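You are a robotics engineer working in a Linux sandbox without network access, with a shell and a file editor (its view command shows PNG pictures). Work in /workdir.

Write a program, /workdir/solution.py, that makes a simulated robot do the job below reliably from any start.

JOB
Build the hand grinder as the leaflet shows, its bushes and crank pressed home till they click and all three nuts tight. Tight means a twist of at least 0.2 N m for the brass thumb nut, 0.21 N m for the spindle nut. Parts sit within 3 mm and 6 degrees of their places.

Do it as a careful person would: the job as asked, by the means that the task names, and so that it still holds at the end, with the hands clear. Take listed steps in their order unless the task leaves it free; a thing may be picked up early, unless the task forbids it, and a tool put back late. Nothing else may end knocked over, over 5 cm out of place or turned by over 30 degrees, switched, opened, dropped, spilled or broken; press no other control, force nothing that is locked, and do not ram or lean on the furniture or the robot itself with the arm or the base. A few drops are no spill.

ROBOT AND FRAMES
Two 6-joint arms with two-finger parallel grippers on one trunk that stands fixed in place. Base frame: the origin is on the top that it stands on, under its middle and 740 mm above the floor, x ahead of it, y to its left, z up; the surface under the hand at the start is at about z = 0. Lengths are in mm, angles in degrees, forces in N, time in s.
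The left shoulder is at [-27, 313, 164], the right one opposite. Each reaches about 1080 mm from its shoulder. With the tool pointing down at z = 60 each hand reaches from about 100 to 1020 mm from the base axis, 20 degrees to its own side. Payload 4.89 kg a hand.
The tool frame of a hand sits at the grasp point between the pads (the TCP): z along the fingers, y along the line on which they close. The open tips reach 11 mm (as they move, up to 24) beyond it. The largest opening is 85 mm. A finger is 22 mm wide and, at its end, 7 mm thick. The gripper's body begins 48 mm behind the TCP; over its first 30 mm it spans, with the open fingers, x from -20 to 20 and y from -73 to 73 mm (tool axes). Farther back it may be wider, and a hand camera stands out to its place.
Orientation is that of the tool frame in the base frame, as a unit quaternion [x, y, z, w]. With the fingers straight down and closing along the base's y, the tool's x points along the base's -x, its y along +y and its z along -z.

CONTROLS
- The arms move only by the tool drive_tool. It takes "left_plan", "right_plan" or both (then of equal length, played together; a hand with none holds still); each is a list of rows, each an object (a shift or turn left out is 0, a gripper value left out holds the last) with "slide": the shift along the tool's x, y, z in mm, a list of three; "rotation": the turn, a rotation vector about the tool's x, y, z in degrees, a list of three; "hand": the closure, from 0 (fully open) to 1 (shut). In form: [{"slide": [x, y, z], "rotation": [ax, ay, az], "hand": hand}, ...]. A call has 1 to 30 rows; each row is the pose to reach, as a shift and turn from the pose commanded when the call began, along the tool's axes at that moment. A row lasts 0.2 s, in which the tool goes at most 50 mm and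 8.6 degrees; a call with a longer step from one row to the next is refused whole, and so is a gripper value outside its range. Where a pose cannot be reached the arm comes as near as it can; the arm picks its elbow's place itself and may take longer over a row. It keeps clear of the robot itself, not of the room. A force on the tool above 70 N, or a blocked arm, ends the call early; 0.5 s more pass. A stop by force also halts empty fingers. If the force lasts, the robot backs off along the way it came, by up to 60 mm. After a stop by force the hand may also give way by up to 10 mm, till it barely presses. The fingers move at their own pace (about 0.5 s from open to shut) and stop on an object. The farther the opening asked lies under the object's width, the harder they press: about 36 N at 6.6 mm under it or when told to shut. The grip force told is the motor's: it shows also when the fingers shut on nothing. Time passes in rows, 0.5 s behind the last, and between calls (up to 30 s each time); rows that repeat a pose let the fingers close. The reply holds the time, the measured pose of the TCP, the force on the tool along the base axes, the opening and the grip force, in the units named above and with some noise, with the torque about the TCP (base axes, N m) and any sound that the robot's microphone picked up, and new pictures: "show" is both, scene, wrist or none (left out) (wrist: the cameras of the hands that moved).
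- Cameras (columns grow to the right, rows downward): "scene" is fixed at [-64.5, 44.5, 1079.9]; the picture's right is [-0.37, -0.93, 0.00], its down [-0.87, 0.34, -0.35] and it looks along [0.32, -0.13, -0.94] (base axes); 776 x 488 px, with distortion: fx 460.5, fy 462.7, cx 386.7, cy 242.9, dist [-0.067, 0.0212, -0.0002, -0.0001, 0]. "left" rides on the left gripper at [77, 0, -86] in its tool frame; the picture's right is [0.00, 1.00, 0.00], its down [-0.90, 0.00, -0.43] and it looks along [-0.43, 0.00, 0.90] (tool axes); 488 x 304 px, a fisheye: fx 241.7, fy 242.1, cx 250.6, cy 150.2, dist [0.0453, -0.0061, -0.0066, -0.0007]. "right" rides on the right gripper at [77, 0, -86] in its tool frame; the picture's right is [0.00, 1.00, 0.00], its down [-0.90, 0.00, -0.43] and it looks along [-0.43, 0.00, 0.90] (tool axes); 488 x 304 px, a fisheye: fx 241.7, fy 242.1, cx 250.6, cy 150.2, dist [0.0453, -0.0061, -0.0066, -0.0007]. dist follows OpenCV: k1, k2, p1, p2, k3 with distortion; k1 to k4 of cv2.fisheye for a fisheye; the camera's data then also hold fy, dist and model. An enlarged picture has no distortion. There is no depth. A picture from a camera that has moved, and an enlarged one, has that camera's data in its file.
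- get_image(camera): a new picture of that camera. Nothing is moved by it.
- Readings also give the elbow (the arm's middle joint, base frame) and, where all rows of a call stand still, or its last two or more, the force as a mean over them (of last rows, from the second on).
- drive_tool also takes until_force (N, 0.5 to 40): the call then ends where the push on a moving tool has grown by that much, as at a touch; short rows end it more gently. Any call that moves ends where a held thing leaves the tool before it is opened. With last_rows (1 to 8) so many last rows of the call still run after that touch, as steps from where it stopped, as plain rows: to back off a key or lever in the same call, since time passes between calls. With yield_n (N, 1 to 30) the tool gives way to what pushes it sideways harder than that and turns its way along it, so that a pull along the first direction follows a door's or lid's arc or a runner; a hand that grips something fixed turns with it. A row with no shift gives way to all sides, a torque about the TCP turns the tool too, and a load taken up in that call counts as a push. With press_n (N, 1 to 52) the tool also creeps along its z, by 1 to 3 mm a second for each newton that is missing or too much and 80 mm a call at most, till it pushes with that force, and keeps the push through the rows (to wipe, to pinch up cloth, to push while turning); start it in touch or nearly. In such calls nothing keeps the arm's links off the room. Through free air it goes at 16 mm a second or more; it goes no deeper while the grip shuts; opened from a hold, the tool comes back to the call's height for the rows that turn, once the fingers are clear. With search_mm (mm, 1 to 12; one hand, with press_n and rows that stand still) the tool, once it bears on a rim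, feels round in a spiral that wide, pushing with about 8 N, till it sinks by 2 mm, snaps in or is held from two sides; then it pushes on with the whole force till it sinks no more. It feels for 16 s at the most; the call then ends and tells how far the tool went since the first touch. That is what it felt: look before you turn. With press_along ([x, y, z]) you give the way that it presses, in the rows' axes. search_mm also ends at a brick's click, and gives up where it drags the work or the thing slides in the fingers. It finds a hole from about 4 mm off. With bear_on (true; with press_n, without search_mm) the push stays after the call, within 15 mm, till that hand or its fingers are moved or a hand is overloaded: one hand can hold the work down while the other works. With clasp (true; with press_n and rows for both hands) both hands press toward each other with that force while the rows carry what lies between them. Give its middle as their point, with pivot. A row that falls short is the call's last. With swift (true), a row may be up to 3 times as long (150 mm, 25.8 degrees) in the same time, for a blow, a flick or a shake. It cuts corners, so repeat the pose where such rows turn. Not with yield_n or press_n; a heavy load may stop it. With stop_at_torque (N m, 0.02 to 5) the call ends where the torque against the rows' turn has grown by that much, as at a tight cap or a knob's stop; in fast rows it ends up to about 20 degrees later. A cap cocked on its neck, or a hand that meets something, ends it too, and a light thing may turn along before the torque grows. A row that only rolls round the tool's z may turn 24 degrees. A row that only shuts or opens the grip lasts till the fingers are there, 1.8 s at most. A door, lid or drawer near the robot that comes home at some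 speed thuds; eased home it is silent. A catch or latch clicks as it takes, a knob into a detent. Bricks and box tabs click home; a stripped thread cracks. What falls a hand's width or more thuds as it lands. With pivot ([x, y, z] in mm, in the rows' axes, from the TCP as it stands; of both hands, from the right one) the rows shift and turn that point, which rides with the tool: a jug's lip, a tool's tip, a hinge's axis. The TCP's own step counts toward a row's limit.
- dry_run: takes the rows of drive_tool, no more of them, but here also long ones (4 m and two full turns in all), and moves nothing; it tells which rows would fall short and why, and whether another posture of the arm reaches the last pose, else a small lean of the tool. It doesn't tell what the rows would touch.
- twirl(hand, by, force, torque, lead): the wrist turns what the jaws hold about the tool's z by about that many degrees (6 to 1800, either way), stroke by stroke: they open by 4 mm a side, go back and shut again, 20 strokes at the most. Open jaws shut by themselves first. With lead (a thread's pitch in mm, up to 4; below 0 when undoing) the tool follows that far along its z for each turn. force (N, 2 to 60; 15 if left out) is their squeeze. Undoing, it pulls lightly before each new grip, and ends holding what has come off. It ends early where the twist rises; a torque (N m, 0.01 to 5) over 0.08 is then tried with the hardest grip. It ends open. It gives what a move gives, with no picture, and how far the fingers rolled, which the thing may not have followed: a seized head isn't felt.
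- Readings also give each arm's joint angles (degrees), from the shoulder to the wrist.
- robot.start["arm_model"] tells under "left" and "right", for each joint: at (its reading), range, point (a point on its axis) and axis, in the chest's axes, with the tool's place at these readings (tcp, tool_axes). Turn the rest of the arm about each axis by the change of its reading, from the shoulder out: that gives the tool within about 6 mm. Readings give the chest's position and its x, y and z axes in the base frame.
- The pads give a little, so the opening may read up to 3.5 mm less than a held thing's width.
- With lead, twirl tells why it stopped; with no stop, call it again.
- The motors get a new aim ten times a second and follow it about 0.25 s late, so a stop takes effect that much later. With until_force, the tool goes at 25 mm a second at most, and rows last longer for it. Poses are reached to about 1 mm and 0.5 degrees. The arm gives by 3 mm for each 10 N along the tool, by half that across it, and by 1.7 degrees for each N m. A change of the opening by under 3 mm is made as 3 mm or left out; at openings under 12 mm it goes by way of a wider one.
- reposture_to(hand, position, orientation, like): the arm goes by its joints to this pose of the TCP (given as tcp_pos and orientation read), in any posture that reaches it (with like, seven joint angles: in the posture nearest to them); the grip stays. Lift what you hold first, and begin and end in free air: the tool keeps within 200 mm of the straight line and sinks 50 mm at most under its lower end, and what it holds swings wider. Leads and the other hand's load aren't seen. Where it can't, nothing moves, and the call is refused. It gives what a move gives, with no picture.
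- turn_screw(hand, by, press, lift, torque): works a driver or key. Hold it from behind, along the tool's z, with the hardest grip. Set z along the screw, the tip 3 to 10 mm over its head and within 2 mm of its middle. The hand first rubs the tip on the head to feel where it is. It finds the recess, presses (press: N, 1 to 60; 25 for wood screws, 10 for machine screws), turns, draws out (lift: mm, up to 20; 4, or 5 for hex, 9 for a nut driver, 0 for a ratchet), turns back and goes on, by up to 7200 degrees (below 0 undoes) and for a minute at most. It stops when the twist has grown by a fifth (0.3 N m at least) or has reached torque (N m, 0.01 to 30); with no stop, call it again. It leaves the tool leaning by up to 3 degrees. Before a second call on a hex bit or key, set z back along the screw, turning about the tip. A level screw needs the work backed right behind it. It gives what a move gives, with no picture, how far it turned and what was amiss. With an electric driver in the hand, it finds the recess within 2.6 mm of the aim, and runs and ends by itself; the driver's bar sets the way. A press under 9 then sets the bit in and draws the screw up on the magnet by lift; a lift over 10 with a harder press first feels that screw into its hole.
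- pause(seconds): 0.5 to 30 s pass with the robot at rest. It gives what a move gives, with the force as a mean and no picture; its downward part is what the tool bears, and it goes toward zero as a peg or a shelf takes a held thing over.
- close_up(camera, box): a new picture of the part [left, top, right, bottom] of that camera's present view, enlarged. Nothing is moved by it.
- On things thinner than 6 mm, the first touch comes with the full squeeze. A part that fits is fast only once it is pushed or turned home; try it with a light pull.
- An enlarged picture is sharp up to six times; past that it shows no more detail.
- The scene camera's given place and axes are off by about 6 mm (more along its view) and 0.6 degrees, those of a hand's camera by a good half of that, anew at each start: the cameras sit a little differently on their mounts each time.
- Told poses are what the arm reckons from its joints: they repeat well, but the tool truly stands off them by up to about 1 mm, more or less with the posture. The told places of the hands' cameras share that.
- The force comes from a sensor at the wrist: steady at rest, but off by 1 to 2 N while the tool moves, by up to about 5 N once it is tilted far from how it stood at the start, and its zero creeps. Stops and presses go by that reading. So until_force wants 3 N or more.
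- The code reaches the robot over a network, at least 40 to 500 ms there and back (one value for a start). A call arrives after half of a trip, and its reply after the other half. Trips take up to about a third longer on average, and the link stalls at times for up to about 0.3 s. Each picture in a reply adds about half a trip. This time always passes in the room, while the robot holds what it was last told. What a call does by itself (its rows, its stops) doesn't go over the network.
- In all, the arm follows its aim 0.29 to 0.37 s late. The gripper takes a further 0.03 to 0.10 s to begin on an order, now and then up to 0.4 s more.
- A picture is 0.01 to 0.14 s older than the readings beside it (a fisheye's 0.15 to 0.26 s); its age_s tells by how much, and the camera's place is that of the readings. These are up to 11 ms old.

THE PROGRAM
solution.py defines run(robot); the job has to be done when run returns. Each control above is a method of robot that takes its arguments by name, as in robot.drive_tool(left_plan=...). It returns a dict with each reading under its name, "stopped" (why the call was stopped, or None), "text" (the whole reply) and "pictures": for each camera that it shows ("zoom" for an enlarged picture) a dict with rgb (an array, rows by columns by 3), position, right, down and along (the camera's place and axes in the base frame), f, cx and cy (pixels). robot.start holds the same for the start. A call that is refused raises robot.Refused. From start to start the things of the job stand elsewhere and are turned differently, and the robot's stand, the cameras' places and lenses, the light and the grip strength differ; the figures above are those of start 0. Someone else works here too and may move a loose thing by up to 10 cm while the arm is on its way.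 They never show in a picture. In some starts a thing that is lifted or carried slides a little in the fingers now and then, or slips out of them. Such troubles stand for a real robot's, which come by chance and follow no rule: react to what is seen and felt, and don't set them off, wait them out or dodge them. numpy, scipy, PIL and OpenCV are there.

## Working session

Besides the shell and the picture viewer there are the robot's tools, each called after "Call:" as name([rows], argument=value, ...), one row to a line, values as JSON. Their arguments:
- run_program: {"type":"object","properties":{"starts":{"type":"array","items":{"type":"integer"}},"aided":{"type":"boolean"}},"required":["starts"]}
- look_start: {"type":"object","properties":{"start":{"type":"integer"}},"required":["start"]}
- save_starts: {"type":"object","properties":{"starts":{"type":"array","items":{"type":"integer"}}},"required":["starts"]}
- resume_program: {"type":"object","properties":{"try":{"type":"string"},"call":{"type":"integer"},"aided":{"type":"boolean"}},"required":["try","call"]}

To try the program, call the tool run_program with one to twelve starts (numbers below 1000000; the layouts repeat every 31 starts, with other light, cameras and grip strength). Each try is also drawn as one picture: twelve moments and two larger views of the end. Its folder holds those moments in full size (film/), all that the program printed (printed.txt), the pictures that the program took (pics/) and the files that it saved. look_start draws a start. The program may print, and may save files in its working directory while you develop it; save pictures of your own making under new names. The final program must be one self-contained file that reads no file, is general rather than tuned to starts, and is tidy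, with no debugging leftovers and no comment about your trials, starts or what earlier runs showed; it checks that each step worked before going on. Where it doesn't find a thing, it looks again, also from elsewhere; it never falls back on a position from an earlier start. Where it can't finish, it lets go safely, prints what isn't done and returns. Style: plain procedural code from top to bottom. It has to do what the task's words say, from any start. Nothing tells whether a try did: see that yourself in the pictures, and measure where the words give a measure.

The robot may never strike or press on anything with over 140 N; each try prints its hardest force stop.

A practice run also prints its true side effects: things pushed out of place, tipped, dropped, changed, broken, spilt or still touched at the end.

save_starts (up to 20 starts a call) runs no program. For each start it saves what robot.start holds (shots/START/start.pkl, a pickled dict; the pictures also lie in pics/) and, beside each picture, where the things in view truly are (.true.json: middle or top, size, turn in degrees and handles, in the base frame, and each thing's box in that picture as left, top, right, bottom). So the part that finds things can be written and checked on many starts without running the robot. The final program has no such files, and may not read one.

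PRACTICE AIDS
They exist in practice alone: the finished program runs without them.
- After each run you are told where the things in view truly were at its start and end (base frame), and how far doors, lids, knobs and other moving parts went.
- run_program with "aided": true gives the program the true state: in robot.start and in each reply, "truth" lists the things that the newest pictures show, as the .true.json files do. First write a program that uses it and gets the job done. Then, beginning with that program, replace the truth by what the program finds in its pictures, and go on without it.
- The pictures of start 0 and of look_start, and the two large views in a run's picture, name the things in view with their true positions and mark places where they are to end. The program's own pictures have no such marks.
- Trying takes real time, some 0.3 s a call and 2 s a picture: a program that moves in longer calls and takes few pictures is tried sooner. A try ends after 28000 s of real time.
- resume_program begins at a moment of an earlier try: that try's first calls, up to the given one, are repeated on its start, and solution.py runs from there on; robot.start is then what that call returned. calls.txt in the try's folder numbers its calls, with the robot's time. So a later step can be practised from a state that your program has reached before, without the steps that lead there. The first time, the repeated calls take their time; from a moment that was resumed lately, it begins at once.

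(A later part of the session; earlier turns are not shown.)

```bash
cd /workdir; cat src/56_watch.py src/60_grasp.py
```

```text
# ------------------------------------------------------------------ keeping track of the bench

SPREAD = 680.0  # the parts of the job lie no farther than this to either side of the bed


def forget(thing):
    THINGS[:] = [other for other in THINGS if other is not thing]


def known(*but):
    """The things whose looks are known, without these."""
    return [thing for thing in standing(*but) if thing["name"] in (*SHAPES, "leaflet")]


def is_calibrated(hand):
    return ARMS[hand]["slack"] < 2


def open_bench(points, spread=SPREAD):
    """Which points lie over the open bench, within this spread of the bed."""
    flat = np.reshape(points, (-1, 3)) * (1, 1, 0)
    free = (flat[:, 0] > -40) & (distance(MAST["shape"], flat + 10 * UP) > 15)
    for hand in SIDE:
        free &= np.linalg.norm(flat - foot(hand), axis=1) > 75
    for wall in named("wall"):
        free &= flat[:, 0] < wall["pose"][0, 3] - 12
    for bed in named("bed"):
        free &= np.abs(flat[:, 1] - bed["pose"][1, 3]) < spread
    for leaf in named("leaflet"):
        for z in range(0, 270, 30):
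            free &= distance(leaf["shape"], apply(inverse(leaf["pose"]), flat + z * UP)) > 8
    return free.reshape(np.shape(points)[:-1])


def bench_points(middle, radius, step):
    points = shift_grid(radius, (10,), step) + (*middle[:2], 0)
    return points[open_bench(points)]


def would_see(hand, tool, other, points, far):
    """Which points a hand's camera would see from a pose."""
    camera, balls = tool @ CAMERA_MOUNT, body(hand, tool, other)
    x, y, z = apply(inverse(camera), points).T
    seen = (np.abs(x) < 0.7 * z) & (y > -0.7 * z) & (y < 0.08 * z) & (x ** 2 + y ** 2 + z ** 2 < (1.35 * far) ** 2)
    rays, middles = points[seen] - camera[:3, 3], balls[:, :3] - camera[:3, 3]
    lengths = np.linalg.norm(rays, axis=1)
    ahead = middles @ rays.T / lengths
    aside = (middles ** 2).sum(1)[:, None] - ahead ** 2 + (ahead - np.clip(ahead, 0, lengths)) ** 2
    seen[seen] = (aside > (balls[:, 3:] + 15) ** 2).all(0)
    return seen


def shows(view, points, far=np.inf):
    """Which points a view shows from no more than about this far."""
    near = np.linalg.norm(points - view["pose"][:3, 3], axis=1) < 1.4 * far
    return near & (seen_at(view, view["label"], points[None])[0] > 0)


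def watch(robot, points, far, views=(), least=1, fixed=None):
    """More views, till each point is shown from two sides or no view adds so many points at least.

    With fixed, only that hand looks, and its arm doesn't swing.
    """
    views, tries = list(views), np.full(len(points), 3)
    near, hands = cdist(points, points) < far / 3, [fixed] if fixed else list(SIDE)
    swing = posture(hands[0], ARMS[hands[0]]["aim"])[0]
    while True:
        shown = [(view["pose"][:3, 3], shows(view, points, far)) for view in views]
        owed = sum((seen for _, seen in shown), np.zeros(len(points))) < 2
        wanted = owed & (tries > 0)
        counts = wanted * near[:, wanted].sum(1)
        if not (counts >= least).any():
            return views
        away = cdist(points, [ARMS[hand]["aim"][:3, 3] for hand in hands]).min(1)
        group = near[(counts * (counts >= least) / (away + far)).argmax()] & wanted
        spot, tries = points[group].mean(0), tries - group
        for hand in sorted(hands, key=lambda hand: size(spot - foot(hand)) + 300 * (not is_calibrated(hand))):
            other = ARMS[OTHER[hand]]["aim"] if fixed else parking(OTHER[hand], [spot])[0]
            options = []
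            for more, yaw, slant in product((1, 1.2), range(0, 360, 30), (-30, -15, 15, 30, 45)):
                tool = viewpoint(spot, far * more, yaw, slant, 14)
                if fixed and abs(posture(hand, tool)[0] - swing) > 10:
                    continue
                gained = owed & would_see(hand, tool, other, points, far)
                for eye, seen in shown:
                    gained &= ~seen | (size(eye - (tool @ CAMERA_MOUNT)[:3, 3]) > 0.55 * far * more)
                if gained[group].mean() > 0.5:
                    options.append((gained.sum() / (effort(hand, tool) + 30 * more), tool))
            options.sort(key=lambda option: -option[0])
            if options and not fixed:
                make_way(robot, hand, [spot])
            if go_to_one(robot, hand, [tool for _, tool in options]):
                middle = points.mean(0)
                radius = np.linalg.norm(points - middle, axis=1).max() + 30
                views.append(read_colours(look(robot, hand, middle if radius < 0.6 * far else None, radius)))
                break
        else:
            tries[group] = 0


def take_stock(views, middle, radius):
    """Brings the list of things up to what the views show round a spot; gives the parts that are new."""
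    def within(points):
        return np.linalg.norm((points - middle)[..., :2], axis=-1) < radius

    unexplained(views, [])
    for thing in standing():
        centre = bulk(thing)[0]
        if thing["name"] in SEATS and within(centre) and any(shows(view, centre[None]) for view in views):
            if compare(views, thing["name"], thing["pose"], 4)["sure"] < 0.3:
                forget(thing)
    unexplained(views, known())
    parts = find_parts(views, list(dict.fromkeys(name for name, _ in TO_DO)), lambda at: within(at) and open_bench(at))
    for box in named("clutter"):
        wood, other = votes(views, (box["pose"][:3, 3] + 5 * UP)[None, None])
        if wood > 1 + other or any(size((bulk(box)[0] - bulk(part)[0])[:2]) < 20 for part in parts):
            forget(box)
    explain(views, named("clutter"))
    THINGS.extend(parts + find_clutter(views, lambda at: within(at) & open_bench(at, 1200)))
    return parts


def restock(robot, middle, radius):
    """Looks at the bench round a spot again; gives the parts that are new."""
    far = min(220 + radius / 2, 380)
    views = watch(robot, bench_points(middle, radius, far / 10), far, least=2)
    return take_stock(views, middle, radius + 20) if views else []


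def find_bed(views):
    """The bed as the views show it, or None."""
    unexplained(views, named("leaflet"))
    beds = [thing for thing in find_parts(views, ["bed", "bridge"], lambda at: 0 < at[0] < 650) if thing["name"] == "bed"]
    return max(beds, key=lambda bed: bed["sure"], default=None)


def survey(robot):
    """Looks the whole bench over, calibrates the cameras on the bed and finds all that stands there."""
    unknown = new_thing("unknown", frame(), [bar(300, 2000, 0, 275, "paper", 630)])
    wall = new_thing("wall", frame((690, 0, 0)), [bar(100, 2000, 0, 1500, "paper", 58)])
    THINGS.extend([unknown, wall])
    views = [read_colours(look(robot, hand)) for hand in SIDE]
    for hand in SIDE:
        views = watch(robot, bench_points(foot(hand), 240, 40), 460, views, 12, fixed=hand)
    unexplained(views, [])
    THINGS.extend(find_parts(views, ["pinion"], lambda at: min(size(at - foot(hand)) for hand in SIDE) < 280))
    for radius in (600, 1100):
        views = watch(robot, bench_points((250, 0), radius, 50), 460, views, 8)
        bed = find_bed(views)
        if bed and bed["sure"] > 0.6:
            break
    if not bed:
        raise Trouble("the bed isn't found")
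    THINGS.append(bed)
    middle = bed["pose"][:3, 3]
    views = watch(robot, bench_points(middle, 900, 50), 460, views, 4)
    unexplained(views, [])
    unknown.pop("ball")
    unknown["shape"] = [bar(half, 1000, 0, high, "paper", 1060 - half, middle[1] + side * (SPREAD + 1020))
                        for half, high in ((300, 275), (450, 90)) for side in (-1, 1)]
    wall["pose"] = frame((find_wall(views), 0, 0))
    THINGS.extend(find_leaflet(views, middle[1]))
    for hand in sorted(SIDE, key=lambda hand: size(middle - foot(hand))):
        if size(middle - foot(hand)) < 850:
            make_way(robot, hand, [middle])
            calibrate(robot, hand, bed)
    for view in views:
        view.update(pose=view["tool"] @ ARMS[view["hand"]]["mount"], slack=ARMS[view["hand"]]["slack"] + 0.5)
    THINGS.extend(find_racks(views, middle[1]))
    take_stock(views, middle, 1300)


def confirm(views, part):
    """Finds how a part lies in close views, by outline and then by edges; tells whether they bear it out."""
    name, middle, best = part["name"], apply(part["pose"], part_skin(part["name"]).mean(0)), (-np.inf,)
    heights, guesses = levels(middle), {}
    unexplained(views, known(part))
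    for pose, _ in resting_poses(name):
        guess = compare(views, name, frame(middle * (1, 1, 0)) @ pose, 20, heights, 1.8)
        rest = tuple(np.round(pose[2, :3], 2))
        guesses[rest] = max(guesses.get(rest, guess), guess, key=merit)
    guesses = [*sorted(guesses.values(), key=merit, reverse=True)[:2], compare(views, name, part["pose"], 6)]
    for guess in guesses:
        level = abs(guess["pose"][2, 2]) > 0.999
        if not (level and name in ROUND):
            guess = turned_to_fit(views, guess, [UP] if level else np.eye(3), (10, 5, 2))
        part["pose"], low = guess["pose"], underside(name, guess["pose"])
        firm = [z for z in (0, RACK_TOP) if level and abs(low - z) < 2.5]
        part["pose"] = raised(part["pose"], firm[0] - low if firm else 0)
        give = (4, 4, 0.3, 0.01, 0.01) if firm else (4, 4, 4, 1, 1) if level else (4, 4, 4, 4, 4)
        agreed = measure(views, part, 2, (*give, 0.01 if level and name in ROUND else 4))
        sure = compare(views, name, part["pose"], 2)["sure"]
        best = max(best, (agreed + sure / 2, agreed, sure, part["pose"]), key=lambda fitted: fitted[0])
        if agreed > 0.6 and sure > 0.6:
            break
    _, agreed, part["sure"], part["pose"] = best
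    return agreed > 0.45 and part["sure"] > 0.35 or agreed > 0.66


def inspect(robot, part):
    """Looks closely at what is taken for a part; gives the part that really is there, or None."""
    middle, radius = bulk(part)
    views = watch(robot, apply(part["pose"], part_skin(part["name"])[::17]), 160 + radius, least=3)
    if not views:
        part["name"] = "clutter"
        return None
    if confirm(views, part):
        return part
    forget(part)
    found = None
    for other in take_stock(views, middle, radius + 15):
        if confirm(views, other):
            found = other if other["name"] == part["name"] else found
        else:
            other["name"] = "clutter"
    if not any(size((bulk(thing)[0] - middle)[:2]) < 25 for thing in THINGS):
        restock(robot, middle, 130)
    return found


def fetch(robot, name):
    """A loose part of this name, closely measured: one that is surely seen, and the nearest to the bed."""
    middle = named("bed")[0]["pose"][:3, 3]
    for last in (False, False, True):
        for _ in range(5):
            parts = sorted(named(name), key=lambda part: size(bulk(part)[0] - middle) + 3000 * max(0.7 - part["sure"], 0))
            part = parts and inspect(robot, parts[0])
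            if part:
                return part
        if not last:
            restock(robot, middle, 900)
    raise Trouble(f"no {name} is found")


# ------------------------------------------------------------------ planning grips
# A hold is a stretch of a part that the pads may close on, at a place along the part's x. Its floor is
# how low the fingers may come, and its turns are those that the hand may have about it.

ANY = tuple(range(0, 360, 15))


def hold(floor, low, high, width, cost=0.0, x=0.0, turns=(0,)):
    return {"floor": floor, "low": low, "high": high, "width": width, "cost": cost, "x": x, "turns": turns}


HOLDS = {
    "bush": [hold(14.8, 14.4, 22, 22.6)],
    "pinion": [hold(63, 62, 110, 8), hold(31, 29.5, 49.6, 20, 5)],
    "double gear": [hold(50, 49.6, 66.5, 14), hold(29, 28, 42, 30, 40)],
    "drive gear": [hold(51, 49.6, 77, 14)],
    "pillar": [hold(30, 0, 56, 18), hold(18, 0, 56, 18, 5)],
    "bridge": [hold(1.2, 0, 9.8, 32, turns=(0, 180))],
    "flange": [hold(1.2, 0.5, 7.5, 34)],
    "thumb nut": [hold(4, 3.4, 14, 26.6)],
    "stone": [hold(4, 0.5, 15.6, 56)],
    "tool rest": [hold(72, 75.2, 83.8, 40, turns=(90, 270)), hold(72, 75.2, 83.8, 24, 10, turns=(0, 180)),
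                  hold(50, 0, 75, 9, 20, turns=(0, 180)), hold(50, 0, 75, 14, 20, turns=(90, 270))],
    "crank": [hold(6, 0, 20.8, 22, turns=(0, 180)), hold(34, 32, 50, 18, 20, 40, ANY)],
    "spindle nut": [hold(3.5, 3.4, 15, 30.6)],
}
REVERSIBLE = ("pillar", "flange", "stone", "bridge")
PITCHES = (0, 12, 25, 38, 50, 62, 76, 90, 118, 130, 142, 180)


def top_of(name):
    return max(prism["high"] for prism in SHAPES[name])


def upside_down(name):
    return frame((0, 0, top_of(name)), (180, 0, 0))


def grip_pose(floor, width, pitch, beyond=11.0):
    """The tool's pose on an upright axis, with the finger tips down to the floor and so far beyond the axis."""
    side = np.sign(pitch) * (11 * np.cos(np.radians(pitch)) - beyond)
    return (pointing_down((side, 0, floor + 11 * abs(np.sin(np.radians(pitch)))), 0, pitch)
            @ frame((0, 0, -tip_reach(width))))


def backed(tool, far):
    return tool @ frame((0, 0, -far))


@lru_cache(maxsize=None)
def grips(name, pitch):
    """The ways to hold a part with the tool at this angle to its axis: cost, pose, width and way of approach."""
    found, alone = [], [new_thing(name, np.eye(4))]
    for grip, beyond in product(HOLDS[name], (11,) if pitch % 180 == 0 else (17, 14, 11, 7.5, 5)):
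        width, pose = grip["width"], grip_pose(grip["floor"], grip["width"], pitch, beyond)
        if abs(pitch) > 90:
            floor = top_of(name) - grip["high"] + 1.2
            pose = upside_down(name) @ grip_pose(floor, width, np.sign(pitch) * 180 - pitch, beyond)
        axis = np.arange(grip["low"], grip["high"], 0.5)[:, None] * UP
        on_pad = [apply(inverse(pose), axis + (error, 0, 0)) - (0, 0, tip_reach(width) - 18.5) for error in (-1.5, 1.5)]
        touch = min(np.all(np.abs(points) < (10.5, 1, 18), axis=1).sum() / 2 for points in on_pad)
        for turn in grip["turns"] if touch >= 3 else ():
            tool, back = frame((grip["x"], 0, 0), (0, 0, turn)) @ pose, 0
            room = room_at(hand_points(tool, width + 2), 0, alone)
            while 0.4 < room < 20:
                back += 8
                room = room_at(hand_points(backed(tool, back), width + 12), 0, alone)
            found += [(grip["cost"] + 80 / touch, tool, width, back)] * bool(room >= 20)
    return sorted(found, key=lambda grip: grip[0])


def stance_cost(hand, tool, gap, things, other=None):
    """How bad a pose is for the hand; infinite where it has no room."""
    points = hand_points(tool, gap)
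    room = room_at(points, 0, things) if points[:, 2].min() > 0.5 else 0
    free = arm_room(hand, tool, other) if room > 0.3 else -1
    return np.inf if free < 0 else 150 / (room + 2) + 150 / (free + 8) + abs(posture(hand, tool)[5]) / 40


def ranked(hand, tools, gap, things, back, rise, other=None):
    """Costs and numbers of the poses that the hand can come to along its z and from above, the best first."""
    for cost, k in sorted((stance_cost(hand, tool, gap, things, other), k) for k, tool in enumerate(tools)):
        ways = [backed(tools[k], back / 2), backed(tools[k], back), raised(tools[k], rise / 2), raised(tools[k], rise)]
        if cost < np.inf and all(stance_cost(hand, tool, gap, things, other) < np.inf for tool in ways):
            yield cost, k


def tilt_of(pose):
    return float(np.degrees(np.arccos(np.clip(pose[2, 2], -1, 1))))


def plan_move(part, seats, rise, spoilt):
    """The best hand and grip, of those not spoilt, to bring a part to one of the seats; None if there is none."""
    name, things, best = part["name"], standing(part), {"cost": np.inf}
    spots = [part["pose"][:3, 3], seats[0][:3, 3]]
    others = {hand: parking(OTHER[hand], spots)[0] for hand in SIDE}
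    poses = [part["pose"]]
    if name in REVERSIBLE:
        poses = [pose for pose in (part["pose"], part["pose"] @ upside_down(name)) if pose[2, 2] > -0.2]
    options = []
    for pose, hand, pitch in product(poses, SIDE, sorted({*PITCHES, *np.negative(PITCHES[1:-1])})):
        leans = np.abs(abs(pitch) - np.array([tilt_of(pose), tilt_of(seats[0])]))
        cost = (leans / 2 + leans ** 2 / 100).sum() + size(spots[0] - foot(hand)) / 60
        cost += 40 * (not is_calibrated(hand)) + 20 * sum(hand == used for used, _ in spoilt)
        if leans.max() < 91 and max(size(spot - foot(hand)) for spot in spots) < 1100:
            options.append((cost, pose, hand, pitch))
    for bound, pose, hand, pitch in sorted(options, key=lambda option: option[0]):
        for cost, grip, width, back in grips(name, pitch):
            if bound + cost + 12 > best["cost"]:
                break
            turns = heading(pose[2, :2]) + np.array(ANY) if name in ROUND else (0,)
            tools = [tool for tool in (pose @ frame(turn=(0, 0, turn)) @ grip for turn in turns)
                     if abs(tool[2, 1]) < 0.2 and tool[2, 2] < 0.1
                     and not any(hand == used and max(apart(tool, tried)) < 20 for used, tried in spoilt)]
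            for taking, k in islice(ranked(hand, tools, width + 12, things, back, 50, others[hand]), 1):
                grip = inverse(pose) @ tools[k]
                ways = ranked(hand, [seat @ grip for seat in seats], width + 7, things, back, rise, others[hand])
                cost += bound + taking + next(ways, [np.inf])[0]
                if cost < best["cost"]:
                    best = {"cost": cost, "hand": hand, "pose": pose, "grip": grip, "width": width, "back": back,
                            "seats": seats}
    return best if best["cost"] < np.inf else None


def free_places(part, rest):
    """Poses for a part that rests this way, on free spots of the bench near the bed and between the arms."""
    middle, things = named("bed")[0]["pose"][:3, 3], standing(part)
    radius = np.hypot(*apply(rest, part_skin(part["name"]))[:, :2].T).max()
    spots = [spot * (1, 1, 0) for spot in bench_points(middle, 420, 30)
             if spot[0] > 120 and min(size(spot - foot(hand)) for hand in SIDE) > 270]

    def cost(spot):
        room = room_at(spot[None] + np.array([[5], [60]]) * UP, radius + 15, things)
        return np.inf if room < 0 else size(spot - middle) / 2 + max(size(spot - foot(hand)) for hand in SIDE) / 3 - 4 * room

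    chosen = []
    for value, spot in sorted(((cost(spot), spot) for spot in spots), key=lambda pair: pair[0]):
        if value < np.inf and len(chosen) < 4 and all(size(spot - other) > 100 for other in chosen):
            chosen.append(spot)
    return [frame(spot, (0, 0, yaw)) @ rest for spot in chosen for yaw in range(0, 360, 30)]


def plan_relay(part, spoilt):
    """A plan that brings a part to a better place on the bench: upright, or else on its side."""
    name = part["name"]
    for tilt, spin in RESTS[name][:1 if part["pose"][2, 2] > -0.5 else 2]:
        places = free_places(part, resting(name, tilt, spin))
        plan = places and plan_move(part, places, 30, spoilt)
        if plan:
            return plan
    return None
```

```bash
cd /workdir; cat dev/drv.py dev/lib.py dev/lg.py dev/fd.py dev/aid.py dev/sand.py; cat tmp/t2.py
```

```text
"""Development driver: runs the program with logging."""
import sys; sys.path.insert(0,'/workdir/dev')
import lib, time, pickle, traceback, numpy as np, cv2
from aid import NAMES, true_pose
G=lib.__dict__
LOG=open('log.txt','w'); DEPTH=[0]; R=[None]; T0=time.time()
FAILS=[]
def log(*a):
    note=f" !{len(FAILS)} travels failed, first {FAILS[0]}" if FAILS else ''; FAILS.clear()
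    print(f"[{R[0].n} {R[0].t:.0f}s]"+' '*DEPTH[0],*a,note,file=LOG,flush=True)
def P(pose): return f"({pose[0,3]:.1f},{pose[1,3]:.1f},{pose[2,3]:.1f} t{lib.tilt_of(pose):.1f} y{lib.heading(pose[:2,0]):.0f})"
def short(x):
    if isinstance(x,dict):
        if 'grip' in x: return f"plan[{x['hand']} c{x['cost']:.0f} w{x['width']} b{x['back']} pitch{180-lib.tilt_of(x['grip']):.0f} tool{P(x['pose']@x['grip'])}]"
        if 'rgb' in x: return 'view'
        if 'name' in x: return f"{x['name']}{P(x['pose'])}"+(f"s{x['sure']:.2f}" if 'sure' in x else '')
    if isinstance(x,np.ndarray): return P(x) if x.shape==(4,4) else str(np.round(x).astype(int).tolist()) if x.size<7 else f"{len(x)}pts"
    if isinstance(x,(list,tuple)):
        if len(x) and isinstance(x[0],dict) and 'rgb' in x[0]: return f"{len(x)}views"
        if len(x)>3 and not isinstance(x[0],dict): return f"[{len(x)}]"
        return '['+' '.join(short(e) for e in x)+']'
    if isinstance(x,(float,np.floating)): return f"{x:.2f}"
    if isinstance(x,Robot) or callable(x): return ''
    return str(x)
def truth_note(thing):
    ts=[t for t in R[0].truth.values() if NAMES.get(t['name'])==thing['name']]
    if not ts: return ''
    pts=lib.apply(thing['pose'],lib.part_skin(thing['name'])); c=(pts.min(0)+pts.max(0))/2
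    t=min(ts,key=lambda t:np.linalg.norm(c-t['centre']))
    return f"true{t['centre']} tilt{t['tilt']} yaw{t['yaw']} z{t['foot_top_z']}"
class Robot:
    def __init__(s,r): s.r=r; s.Refused=r.Refused; s.start=r.start; s.n=0; s.t=0; s.truth={}; s.pics=0; s.take(r.start)
    def take(s,r):
        for t in r.get('truth') or (): s.truth[(t['name'],tuple(t['centre']))]=t
    def fresh(s,hand):
        if s.start.get('truth'): s.truth={}; s.get_image(camera=hand)
    def __getattr__(s,k):
        f=getattr(s.r,k)
        def g(**kw):
            try: r=f(**kw)
            except s.Refused as e: log('REFUSED',k,str(e)[:200]); raise
            s.n+=1; s.t=r.get('t') or s.t; s.take(r); s.pics+=k=='close_up'
            opts={a:b for a,b in kw.items() if not a.endswith('_plan') and a!='press_along'}
            extra=[l[:170] for l in r['text'].split('\n') if l and not l.startswith(('left','right','chest','t:','truth','stops so far'))]
            if k=='dry_run' and 'fall short' in r['text']: log('DRY',r['text'][28:150].replace('\n',' '))
            if k=='twirl' and s.start.get('truth'):
                s.fresh(kw['hand']); log('truth',[(t['name'],t['centre'],t['yaw']) for t in s.truth.values() if any(w in t['name'] for w in('crank','spindle','bed','stone'))])
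            if k in('drive_tool','twirl') and (extra or 'press_n' in opts):
                h=kw.get('hand') or ('left' if 'left_plan' in kw else 'right')
                log(f"{k} {h} {opts} p={r.get(h+'_tcp_pos')} F={r.get(h+'_wrist_force')} T={r.get(h+'_ft_torque')} gap={r.get(h+'_finger_gap')} {extra}")
            return r
        return g
def slim(v): return {k:x for k,x in v.items() if k not in('smooth','label','left','redness')}
def dump(name,**kw):
    pickle.dump({'arms':{h:{k:v for k,v in a.items() if k!='lens'} for h,a in lib.ARMS.items()},'things':lib.THINGS,'todo':lib.TO_DO,'n':R[0].n,'truth':list(R[0].truth.values()),**kw},open(f'{name}.pkl','wb'))
def wrap(name,before=False,after=None,quiet=None,pre=None):
    f=G[name]
    def g(*a,**k):
        head=name+'('+' '.join(filter(None,[short(x) for x in a]))+')'
        if before: log(head)
        if pre: pre(*a)
        t=time.process_time(); DEPTH[0]+=1
        try: r=f(*a,**k)
        except BaseException as e: DEPTH[0]-=1; log(name,'RAISED',type(e).__name__,e) if before else 0; raise
        DEPTH[0]-=1
        if not (quiet and quiet(r)): log(name if before else head,'->',short(r),after(r,*a) if after else '',f"cpu{time.process_time()-t:.0f}" if time.process_time()-t>3 else '')
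        return r
    G[name]=g
def after_measure(r,views,thing,*a):
    if r<0.5: dump(f'm{R[0].n}',views=[slim(v) for v in views],thing=thing)
    return P(thing['pose'])
def after_inspect(r,robot,part):
    return ''
def after_height(r,robot,hand,part,seat):
    robot.fresh(hand); return truth_note(part)
def after_refit(r,robot,hand):
    a=lib.ARMS[hand]; robot.fresh(hand); dump(f'r{R[0].n}',views=[slim(LAST[0])],hand=hand,old=OLD[0])
    return f"moved {np.round(a['load'][1][:3,3]-OLD[0][:3,3],1)} turned {np.round(lib.turn_of(a['load'][1]@lib.inverse(OLD[0])),1)} gap {a['gap']} {P(a['load'][0]['pose'])} {truth_note(a['load'][0])}"
LAST=[None]
OLD=[None]
def pre_refit(robot,hand): OLD[0]=lib.ARMS[hand]['load'][1]
def pre_recover(robot,hand):
    a=lib.ARMS[hand]; log('DROP',short(a['load'][0]),'low',round(lib.lowest(a['tool'],0,a['load'])),'from bed',round(lib.size((a['tool']-lib.named('bed')[0]['pose'])[:2,3]))); print('DROP',short(a['load'][0]))
def after_recover(r,robot,hand):
    robot.fresh(hand); return [(t['name'],t['centre'],t['tilt']) for t in robot.truth.values() if t['tilt']>3]
def pre_stock(views,middle,radius): dump(f's{R[0].n}',views=[slim(v) for v in views],middle=middle,radius=radius)
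def after_survey(r,robot):
    return ' '.join(short(t) for t in lib.THINGS if t['name'] not in lib.SEATS)
def install():
    wrap('survey',True,after_survey); wrap('mount',True,pre=lambda *a:dump(f'c{R[0].n}')); wrap('watch',quiet=lambda r:len(r)==2); wrap('take_stock',pre=pre_stock); wrap('find_bed')
    wrap('calibrate',after=lambda r,robot,hand,t:f"{np.round((lib.inverse(lib.CAMERA_MOUNT)@lib.ARMS[hand]['mount'])[:3,3],1)} {np.round(lib.turn_of(lib.inverse(lib.CAMERA_MOUNT)@lib.ARMS[hand]['mount']),2)} {P(t['pose'])}")
    wrap('confirm',after=lambda r,v,p:short(p)+' '+truth_note(p),pre=lambda v,p:dump(f'i{R[0].n}',views=[slim(x) for x in v],thing=p)); wrap('inspect',True); wrap('measure',after=after_measure); wrap('plan_move'); wrap('plan_relay'); wrap('take',after=lambda r,robot,p,plan:f"gap {lib.ARMS[plan['hand']]['gap']}")
    wrap('refit_load',after=after_refit,pre=pre_refit); wrap('seek_bed',True); wrap('bring',quiet=lambda r:r is not None); wrap('sink'); wrap('set_down',True); wrap('insert',True); wrap('height_over',after=after_height); wrap('sits',quiet=lambda r:r)
    wrap('press_home',True); wrap('tighten',True); wrap('hold_stone',after=lambda r,robot,h:P(lib.ARMS[h]['tool'])+str(lib.ARMS[h]['force'])); wrap('recover',True,after=after_recover,pre=pre_recover); wrap('restock',True)
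    tr=G['travel']
    def travel(robot,hand,goal):
        r=tr(robot,hand,goal)
        if not r: FAILS.append(hand[0]+P(goal))
        return r
    G['travel']=travel
    lk=G['look']
    def look(*a):
        LAST[0]=lk(*a); return LAST[0]
    G['look']=look
def run(robot,main=None):
    cv2.setNumThreads(1)
    R[0]=Robot(robot); install()
    try: (main or lib.run)(R[0])
    except Exception: log(traceback.format_exc()); print(traceback.format_exc()[-900:])
    dump('end'); print(f"todo {len(lib.TO_DO)} robot {R[0].t:.0f}s real {time.time()-T0:.0f}s cpu {time.process_time():.0f}s pics {R[0].pics}")
import glob,sys,pickle,time,os
_src=''.join(open(f).read() for f in sorted(glob.glob('/workdir/src/*.py')))
open('/workdir/tmp/main.py','w').write(_src)
exec(compile(_src,'/workdir/tmp/main.py','exec'))
np.set_printoptions(suppress=True,linewidth=200,precision=3)
def mkview(p,pose,tool=None,gap=85):
    rgb=p['rgb']
    log=cv2.GaussianBlur(rgb.astype(np.float32),(0,0),0.8)
    return {'rgb':rgb,'smooth':log,'pose':pose,'f':p['f'],'centre':np.array([p['cx'],p['cy']]),'faint':0.035,'blockers':[(hand_shape(gap),tool)] if tool is not None else [],'tool':tool}
def T_of(t,R):
    T=np.eye(4);T[:3,:3]=R;T[:3,3]=t;return T
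def draw(view,items,scale=2,crop=None,gamma=0.7):
    im=cv2.resize((255*(view['rgb'][:,:,::-1]/255.)**gamma).astype(np.uint8),None,fx=scale,fy=scale,interpolation=cv2.INTER_CUBIC)
    allp=[]
    for shape,pose,others in items:
        pts,tan=edges(view,shape,pose,others)
        if not len(pts): continue
        px,n=pixels_and_normals(view,apply(pose,pts),tan@pose[:3,:3].T)
        off,tr=nearest_edges(view,px,n,1.2); allp.append(px)
        for q,t in zip(px,tr):
            c=((q+.5)*scale-.5)
            cv2.circle(im,(int(c[0]*16),int(c[1]*16)),12,(0,255,255) if t>.4 else (255,0,255),-1,cv2.LINE_AA,4)
    if crop and allp:
        a=np.vstack(allp); c=((a.min(0)+a.max(0))/2*scale).astype(int); w=int((a.max(0)-a.min(0)).max()*scale/2)+20
        im=cv2.copyMakeBorder(im,w,w,w,w,0)[c[1]:c[1]+2*w,c[0]:c[0]+2*w]; im=cv2.resize(im,(crop,crop),interpolation=cv2.INTER_AREA)
    return im
def tile(ims,cols,name='/workdir/tmp/a.png'):
    H=max(i.shape[0] for i in ims);W=max(i.shape[1] for i in ims)
    ims=[cv2.copyMakeBorder(i,0,H-i.shape[0],0,W-i.shape[1],0) for i in ims]
    while len(ims)%cols: ims.append(ims[0]*0)
    cv2.imwrite(name,np.vstack([np.hstack(ims[i:i+cols]) for i in range(0,len(ims),cols)]))
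"""One line per step, and the unusual lines of a log."""
import sys,re
for r in sys.argv[1:]:
    print('==',r); cur=''
    for l in open(f'/workdir/runs/{r}/log.txt'):
        l=l.rstrip(); m=re.match(r'\[(\d+) (\d+)s\]\s*(.*)',l)
        if not m: print(l[:160]); continue
        n,t,b=m.groups(); f=re.search(r'!(\d+) travels',b); ex=f'!{f[1]} ' if f else ''
        if b.startswith('mount('):
            if cur: print(cur)
            cur=f"#{n} {t}s {b[6:b.index('[')]}: "
        elif b.startswith('measure'): cur+=re.search(r'-> 0?(\S+)',b)[1]+' '
        elif b.startswith('confirm'):
            x=re.search(r'-> (\w+) ([a-z ]+)\((\S+) t(\S+) y\S+\)s(\S+)',b); cur+=f"C{x[1][0]}{x[5][1:]}"+(f"/t{x[4]}" if float(x[4])>1 else '')+' '
            if x[1]=='False': cur+=f"<{x[2]} {x[3]} #{n}> "
        elif b.startswith(('plan_move','plan_relay')):
            x=re.search(r'-> plan\[(\w)\w+ (c\d+) w(\S+) b\d+ pitch(\d+)',b); cur+=(f"{x[1].upper()}{x[2]}"+(f"p{x[4]}" if x[4]!='0' else '') if x else 'NOPLAN')+('(relay) ' if 'relay' in b[:12] else ' ')
        elif b.startswith('take('): cur+='' if '-> True' in b else f'TAKEFAIL#{n} '
        elif b.startswith('refit_load'):
            x=re.search(r'-> (\w+) moved \[(.*?)\] turned \[(.*?)\]',b); mv=max(abs(float(v)) for v in x[2].split()); tn=max(abs(float(v)) for v in x[3].split())
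            cur+=f"{'rf' if x[1]=='True' else 'REFITFAIL'}{mv:.0f}/{tn:.0f} "
        elif b.startswith('sink'): cur+='s'+re.search(r'-> (\S+)',b)[1][:-1]+' '
        elif b.startswith('height_over'): cur+='h'+re.search(r'-> (\S+)',b)[1]+' '
        elif b.startswith('drive_tool'):
            if 'heard' in b: cur+=re.search(r"heard: ([^']*)",b)[1]+' '
            elif 'press_n' in b: cur+='w '
            elif 'stopped' in b and 'until_force' not in b: cur+=f"STOP#{n}({b[b.rindex('['):][:90]}) "
        elif b.startswith('twirl'): cur+='T'+('!' if 'torque asked' in b else '')+(' CRACK' if 'crack' in b else '')+' '
        elif b.startswith(('DROP','REFUSED','recover ->','seek_bed(','set_down(','restock(','bring(','survey ->')) or 'RAISED' in b or b.startswith(('insert -> None','press_home -> False','tighten -> False','hold_stone(','sits(')):
            cur+=f"[#{n} {b[:110] if not b.startswith('survey') else 'survey'}] "
        elif b.startswith('calibrate') and 'False' in b: cur+='CALFAIL '
        elif b.startswith('DRY'): cur+='dry '
        cur+=ex
    print(cur)
import sys; sys.path.insert(0,'/workdir/dev')
from aid import *
PAL=np.array([(0,0,0),(150,190,215),(40,80,140),(150,150,150),(0,170,0),(0,120,255),(0,255,255),(220,150,255),(0,0,255),(255,100,0),(70,50,50),(255,255,255)],np.uint8)
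def load(s,run='023'):
    d=pickle.load(open(f'/workdir/runs/{run}_start{s}/survey.pkl','rb'))
    for v in d['views']:
        v['smooth']=cv2.GaussianBlur(v['rgb'].astype(np.float32),(0,0),.8); v['slack']=4
        v['balls']=np.vstack([links(h,posture(h,v['arms'][h])) if h==v['hand'] else arm_balls(h,v['arms'][h]) for h in SIDE]+[[(-5,0,20,50),(-30,0,80,50)]])
    return d
def tilt(P): return round(float(np.degrees(np.arccos(np.clip(P[2,2],-1,1)))))
def judge(found,truth):
    T=[t for t in truth if t['name'] in NAMES]; used=set(); out=[]
    for f in found:
        c=bulk(f)[0]
        k=min(range(len(T)),key=lambda k:size(c[:2]-T[k]['centre'][:2])); e=size(c[:2]-T[k]['centre'][:2])
        if e<25 and NAMES[T[k]['name']]==f['name']:
            used|={j for j in range(len(T)) if T[j]['name']==T[k]['name'] and size(np.array(T[j]['centre'])-T[k]['centre'])<10}
            bad=abs(tilt(f['pose'])-T[k]['tilt'])>10
            out.append(f"{f['name'][:6]} {f['sure']:.2f}/{e:.0f}"+(f" TILT {tilt(f['pose'])} vs {T[k]['tilt']}" if bad else ''))
        else: out.append(f"[EXTRA {f['name']} {np.round(c).astype(int).tolist()} t{tilt(f['pose'])} {f['sure']:.2f}]")
    print('; '.join(out)); print('   missing',[(T[k]['name'],T[k]['centre']) for k in range(len(T)) if k not in used])
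def overlay(v,things,label=False):
    im=PAL[v['label']].copy() if label else v['rgb'][:,:,::-1].copy()
    for t in things:
        for c,p in patches(v,t['shape'],t['pose']): cv2.polylines(im,[np.rint(p*8).astype(np.int32)],True,(255,0,255) if label else (255,255,0),1,cv2.LINE_AA,3)
    return im
def nearest_view(V,c): return min(V,key=lambda v:size(project(v,[c])[0]-(244,150)))
import json
def pic_view(path,mount=CAMERA_MOUNT,gap=85):
    j=json.load(open(path+'.json')); rgb=cv2.imread(path+'.png')[:,:,::-1].copy()
    C=T_of(j['position'],np.c_[j['right'],j['down'],j['along']]); tool=C@inverse(CAMERA_MOUNT)
    v=mkview({'rgb':rgb,**j},tool@mount,tool,gap); v['slack']=1; v['balls']=np.zeros((0,4)); return v
def undump(path):
    d=pickle.load(open(path,'rb')); ARMS.clear(); ARMS.update(d['arms']); THINGS[:]=d['things']; TO_DO[:]=d['todo']
    for v in d.get('views',()):
        v['smooth']=cv2.GaussianBlur(v['rgb'].astype(np.float32),(0,0),.8); read_colours(v); v['left']=v['label'].copy()
    return d
"""Development helpers: truth-based things, checkpoints, tracing."""
import sys; sys.path.insert(0,'/workdir/dev')
import lib
from lib import *
NAMES={'grinder bed':'bed','bronze bush':'bush','pinion spindle':'pinion','double gear':'double gear','drive gear':'drive gear','spacer pillar':'pillar','bridge bar':'bridge','steel flange':'flange','small grindstone':'stone','tool rest':'tool rest','brass thumb nut':'thumb nut','spindle nut':'spindle nut','hand crank':'crank'}
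def true_pose(t):
    n=NAMES[t['name']]; c=np.array(t['centre'],float); z=t['foot_top_z'][0]
    off={'bed':(0,9,0),'crank':(-19,0,0)}.get(n,(0,0,0))
    return frame((c[0],c[1],z),(0,0,t['yaw']))@frame(off)
def from_truth(truth):
    for t in truth:
        if t['name'] in NAMES: THINGS.append(new_thing(NAMES[t['name']],true_pose(t)))

class Trace:
    def __init__(s,robot,verbose=True): s.r=robot; s.Refused=robot.Refused; s.start=robot.start; s.n=0; s.verbose=verbose; s.truth=robot.start.get('truth'); s.last=None
    def __getattr__(s,k):
        f=getattr(s.r,k)
        def g(**kw):
            r=f(**kw); s.n+=1; s.last=r
            if r.get('truth'): s.truth=r['truth']
            opts={a:b for a,b in kw.items() if not a.endswith('_plan')}
            extra=[l for l in r['text'].split('\n') if l and not l.startswith(('left','right','chest','t:','truth'))]
            if s.verbose and k not in('dry_run','close_up') and (opts or extra or s.verbose>1):
                h=kw.get('hand') or ('left' if 'left_plan' in kw else 'right')
                print(f"  #{s.n} {k} {opts} t={r.get('t')} p={r.get(h+'_tcp_pos')} F={r.get(h+'_wrist_force')} T={r.get(h+'_ft_torque')} gap={r.get(h+'_finger_gap')} g={r.get(h+'_grip_force')} {[e[:150] for e in extra]}")
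            return r
        return g
def save(robot,name):
    print(f'== checkpoint {name} after call {robot.n}')
    pickle.dump(({h:{k:v for k,v in a.items() if k!='cal'} for h,a in ARMS.items()},THINGS,robot.n),open(f'{name}.pkl','wb'))
def restore(robot,path):
    arms,things,*n=pickle.load(open(path,'rb')); robot.n=(n or [47])[0]; ARMS.clear(); ARMS.update(arms); THINGS[:]=things; take_readings(robot.start)
    for a in ARMS.values(): a.setdefault('aim',a['tool'])
def show(pose): return f"{np.round(pose[:3,3],2)} tilt {np.degrees(np.arccos(np.clip(pose[2,2],-1,1))):.2f} yaw {heading(pose[:2,0]):.2f}"
import sys; sys.path.insert(0,'/workdir/dev')
import drv, lib, pickle
from lib import *
from drv import log, P
def setup(robot,path):
    d=pickle.load(open(path,'rb')); ARMS.clear(); ARMS.update(d['arms']); THINGS[:]=d['things']; TO_DO[:]=d['todo']
    st=pickle.load(open('/workdir/shots/12/start.pkl','rb'))
    for h in SIDE: ARMS[h].update(lens=st['pictures'][h],load=None)
    if robot:
        take_readings(robot.pause(seconds=0.5))
        for a in ARMS.values(): a['aim']=a['tool']
def tell(robot,*names):
    robot.truth={}
    for c in('scene','left','right'): robot.get_image(camera=c)
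    print([(t['name'],t['centre'],t['yaw'],t['tilt']) for t in robot.truth.values() if any(w in t['name'] for w in names)])
def state(h):
    a=ARMS[h]; return f"{h} {P(a['tool'])} gap {a['gap']} F{a['force']} T{a['torque']}"
SWEEP=[rod(33,6,46,'grey'),rod(60,46,60,'grey'),rod(78,60,145,'grey'),rod(104,112,170,'grey'),rod(45,170,285,'grey')]
def plan(cands,nut_tools,things):
    out=[]
    for h in SIDE:
        o=OTHER[h]
        ns=sorted(nut_tools,key=lambda t:abs(posture(o,t)[5]))[0]
        far=tool_of(o,np.array([SIDE[o]*80,420,610,0,0,0]))
        for tag,tool,gap in cands:
            room=min(room_at(hand_points(backed(tool,b),gap),0,things) for b in(0,15,30,60))
            if room<0.5: continue
            own=arm_room(h,tool,far)
            if own<0: continue
            a,b=links(h,posture(h,tool)),links(o,posture(o,ns))
            ll=(cdist(a[:,:3],b[:,:3])-a[:,3:]-b[:,3]).min()
            out.append((round(min(room,6)*3+min(own,30)+min(ll,60),1),h,tag,round(room,1),round(own),round(ll),tool,ns,gap))
    return sorted(out,key=lambda x:-x[0])
def options(mode):
    bed=named('bed')[0]; nut=bed['pose']@frame((46,0,122.5))
    nut_tools=[nut@frame(turn=(0,0,y))@grip_pose(8,30.6,0) for y in ANY]
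    things=standing(*named('spindle nut'))+[new_thing('sweep',raised(nut,-7),SWEEP)]
    if mode=='stone': c=[((y,p,f),bed['pose']@frame((46,0,91),(0,0,y))@grip_pose(f,56,p,7.5),62) for y in ANY for p in(62,76,90,-62,-76,-90) for f in(2,6)]
    if mode=='trap': c=[((y,p,f),bed['pose']@frame((-92,0,81),(0,0,y))@grip_pose(f,26.6,p),34) for y in(0,180) for p in(0,6,-6) for f in(5,7)]
    if mode=='handle': c=[((y,p,f),bed['pose']@frame((-86,0,98),(0,0,y))@grip_pose(f,18,p),28) for y in ANY for p in(0,25,-25,50,-50) for f in(34,)]
    return plan(c,nut_tools,things)
def experiment(robot,mode):
    setup(robot,'/workdir/runs/034_start12/c629.pkl')
    tell(robot,'bed','crank','spindle','stone','gear','rest')
    for t in named('spindle nut'): forget(t)
    _,h,tag,room,own,ll,tool,ns,gap=options(mode)[0]; o=OTHER[h]; print(h,tag,room,own,ll)
    spot=[ns[:3,3]]
    THINGS.append(new_thing('spindle nut',named('bed')[0]['pose']@frame((46,0,122.5))))
    make_way(robot,h,spot); make_way(robot,o,spot)
    set_gap(robot,o,39); print(travel(robot,o,backed(ns,24)), go_straight(robot,o,ns,5,until_force=8))
    set_gap(robot,h,gap)
    ar=lib.arm_room; far=tool_of(o,np.array([SIDE[o]*80,420,610,0,0,0]))
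    if not travel(robot,h,backed(tool,90)):
        lib.arm_room=lambda hand,t,other=None: ar(hand,t,far)
        print('coarse check skipped',travel(robot,h,backed(tool,90)))
    print(robot.dry_run(**{h+'_plan':rows_to(h,line(ARMS[h]['aim'],tool,10))})['text'][:200])
    print(go_straight(robot,h,tool,5,until_force=8),state(h),apart(ARMS[h]['tool'],tool))
    set_gap(robot,h,0,4); print(state(h))
    for k in range(4):
        r=take_readings(robot.twirl(hand=o,by=1800,force=15,torque=0.3,lead=1.25))
        print([l for l in r['text'].split('\n') if l.startswith(('stop','fingers','heard'))],state(o),state(h))
        tell(robot,'bed','crank','spindle','stone')
        if 'stopped' in r['text']: break
    for c in('scene',h,o): robot.get_image(camera=c)
def probe(robot,o,sign,steps):
    set_gap(robot,o,0,4); out=[]
    for k in range(steps):
        take_readings(robot.drive_tool(**{o+'_plan':[{'rotation':[0,0,sign*1.0]}]*4})); a=ARMS[o]
        out.append((round(heading(a['tool'][:2,0]),1),float(a['torque'][2])))
        if sign>0 and abs(a['torque'][2])>0.34: break
    print(out); a['aim']=a['tool']; set_gap(robot,o,45,4)
def verify(robot):
    experiment(robot,'stone'); o='left'; ARMS[o]['aim']=ARMS[o]['tool']
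    probe(robot,o,1,10); tell(robot,'spindle','stone')
    probe(robot,o,-1,25); tell(robot,'spindle','stone')
def harder(robot):
    import io,contextlib
    with contextlib.redirect_stdout(io.StringIO()): experiment(robot,'stone')
    o='left'; tell(robot,'spindle','stone')
    for tq in (0.3,0.4,0.5,0.65,0.8):
        r=take_readings(robot.twirl(hand=o,by=1800,force=15,torque=tq,lead=1.25))
        print(tq,[l for l in r['text'].split('\n') if l.startswith(('stop','fingers','heard','strokes'))],state('right'))
        tell(robot,'spindle','stone','bed')
        if 'rose' not in r['text']: break
import sys; sys.path.insert(0,'dev')
from fd import *
import json,glob
d=undump('runs/034_start12/c629.pkl')
bed=named('bed')[0]; bed['shape']=bed['shape'][:-6]; print([ (p['low'],p['high']) for p in bed['shape'][-3:]])
keep=[t for t in THINGS if t['name'] in('wall','leaflet','rack')]; by0=bed['pose'][1,3]
rng=np.random.default_rng(0)
for s in range(20):
    T=[t for t in pickle.load(open(f'runs/023_start{s}/survey.pkl','rb'))['truth']] if glob.glob(f'runs/023_start{s}/survey.pkl') else []
    for f in glob.glob(f'shots/{s}/pics/*.true.json'):
        j=json.load(open(f)); T+=j if isinstance(j,list) else j.get('things',[])
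    t=[t for t in T if t['name']=='grinder bed'][0]
    out=[]
    for extra in (0,60,120,180):
        bed['pose']=true_pose(t)@frame(turn=(0,0,extra)); dy=bed['pose'][1,3]-by0
        THINGS[:]=[bed]+[{**k,'pose':frame((0,dy,0))@k['pose'],'shape':RACK if k['name']=='rack' else k['shape']} for k in keep]
        for k in THINGS[1:]: k.pop('ball',None)
        r=''
        for h in SIDE:
            for hh in SIDE: ARMS[hh]['aim']=tool_of(hh,np.array([SIDE[hh]*80,420,610,0,0,0]))
            tools=[bed['pose']@frame((46,0,122),(0,0,y))@grip_pose(8,30.6,0) for y in ANY]
            k=next(ranked(h,tools,39,standing(),24,24),None)
            r+=f"{h[0]}:"+('-' if k is None else str(len(stone_holds(OTHER[h],backed(tools[k[1]],24)))))+' '
        out.append(r)
    print(s,t['centre'][:2],out)
```

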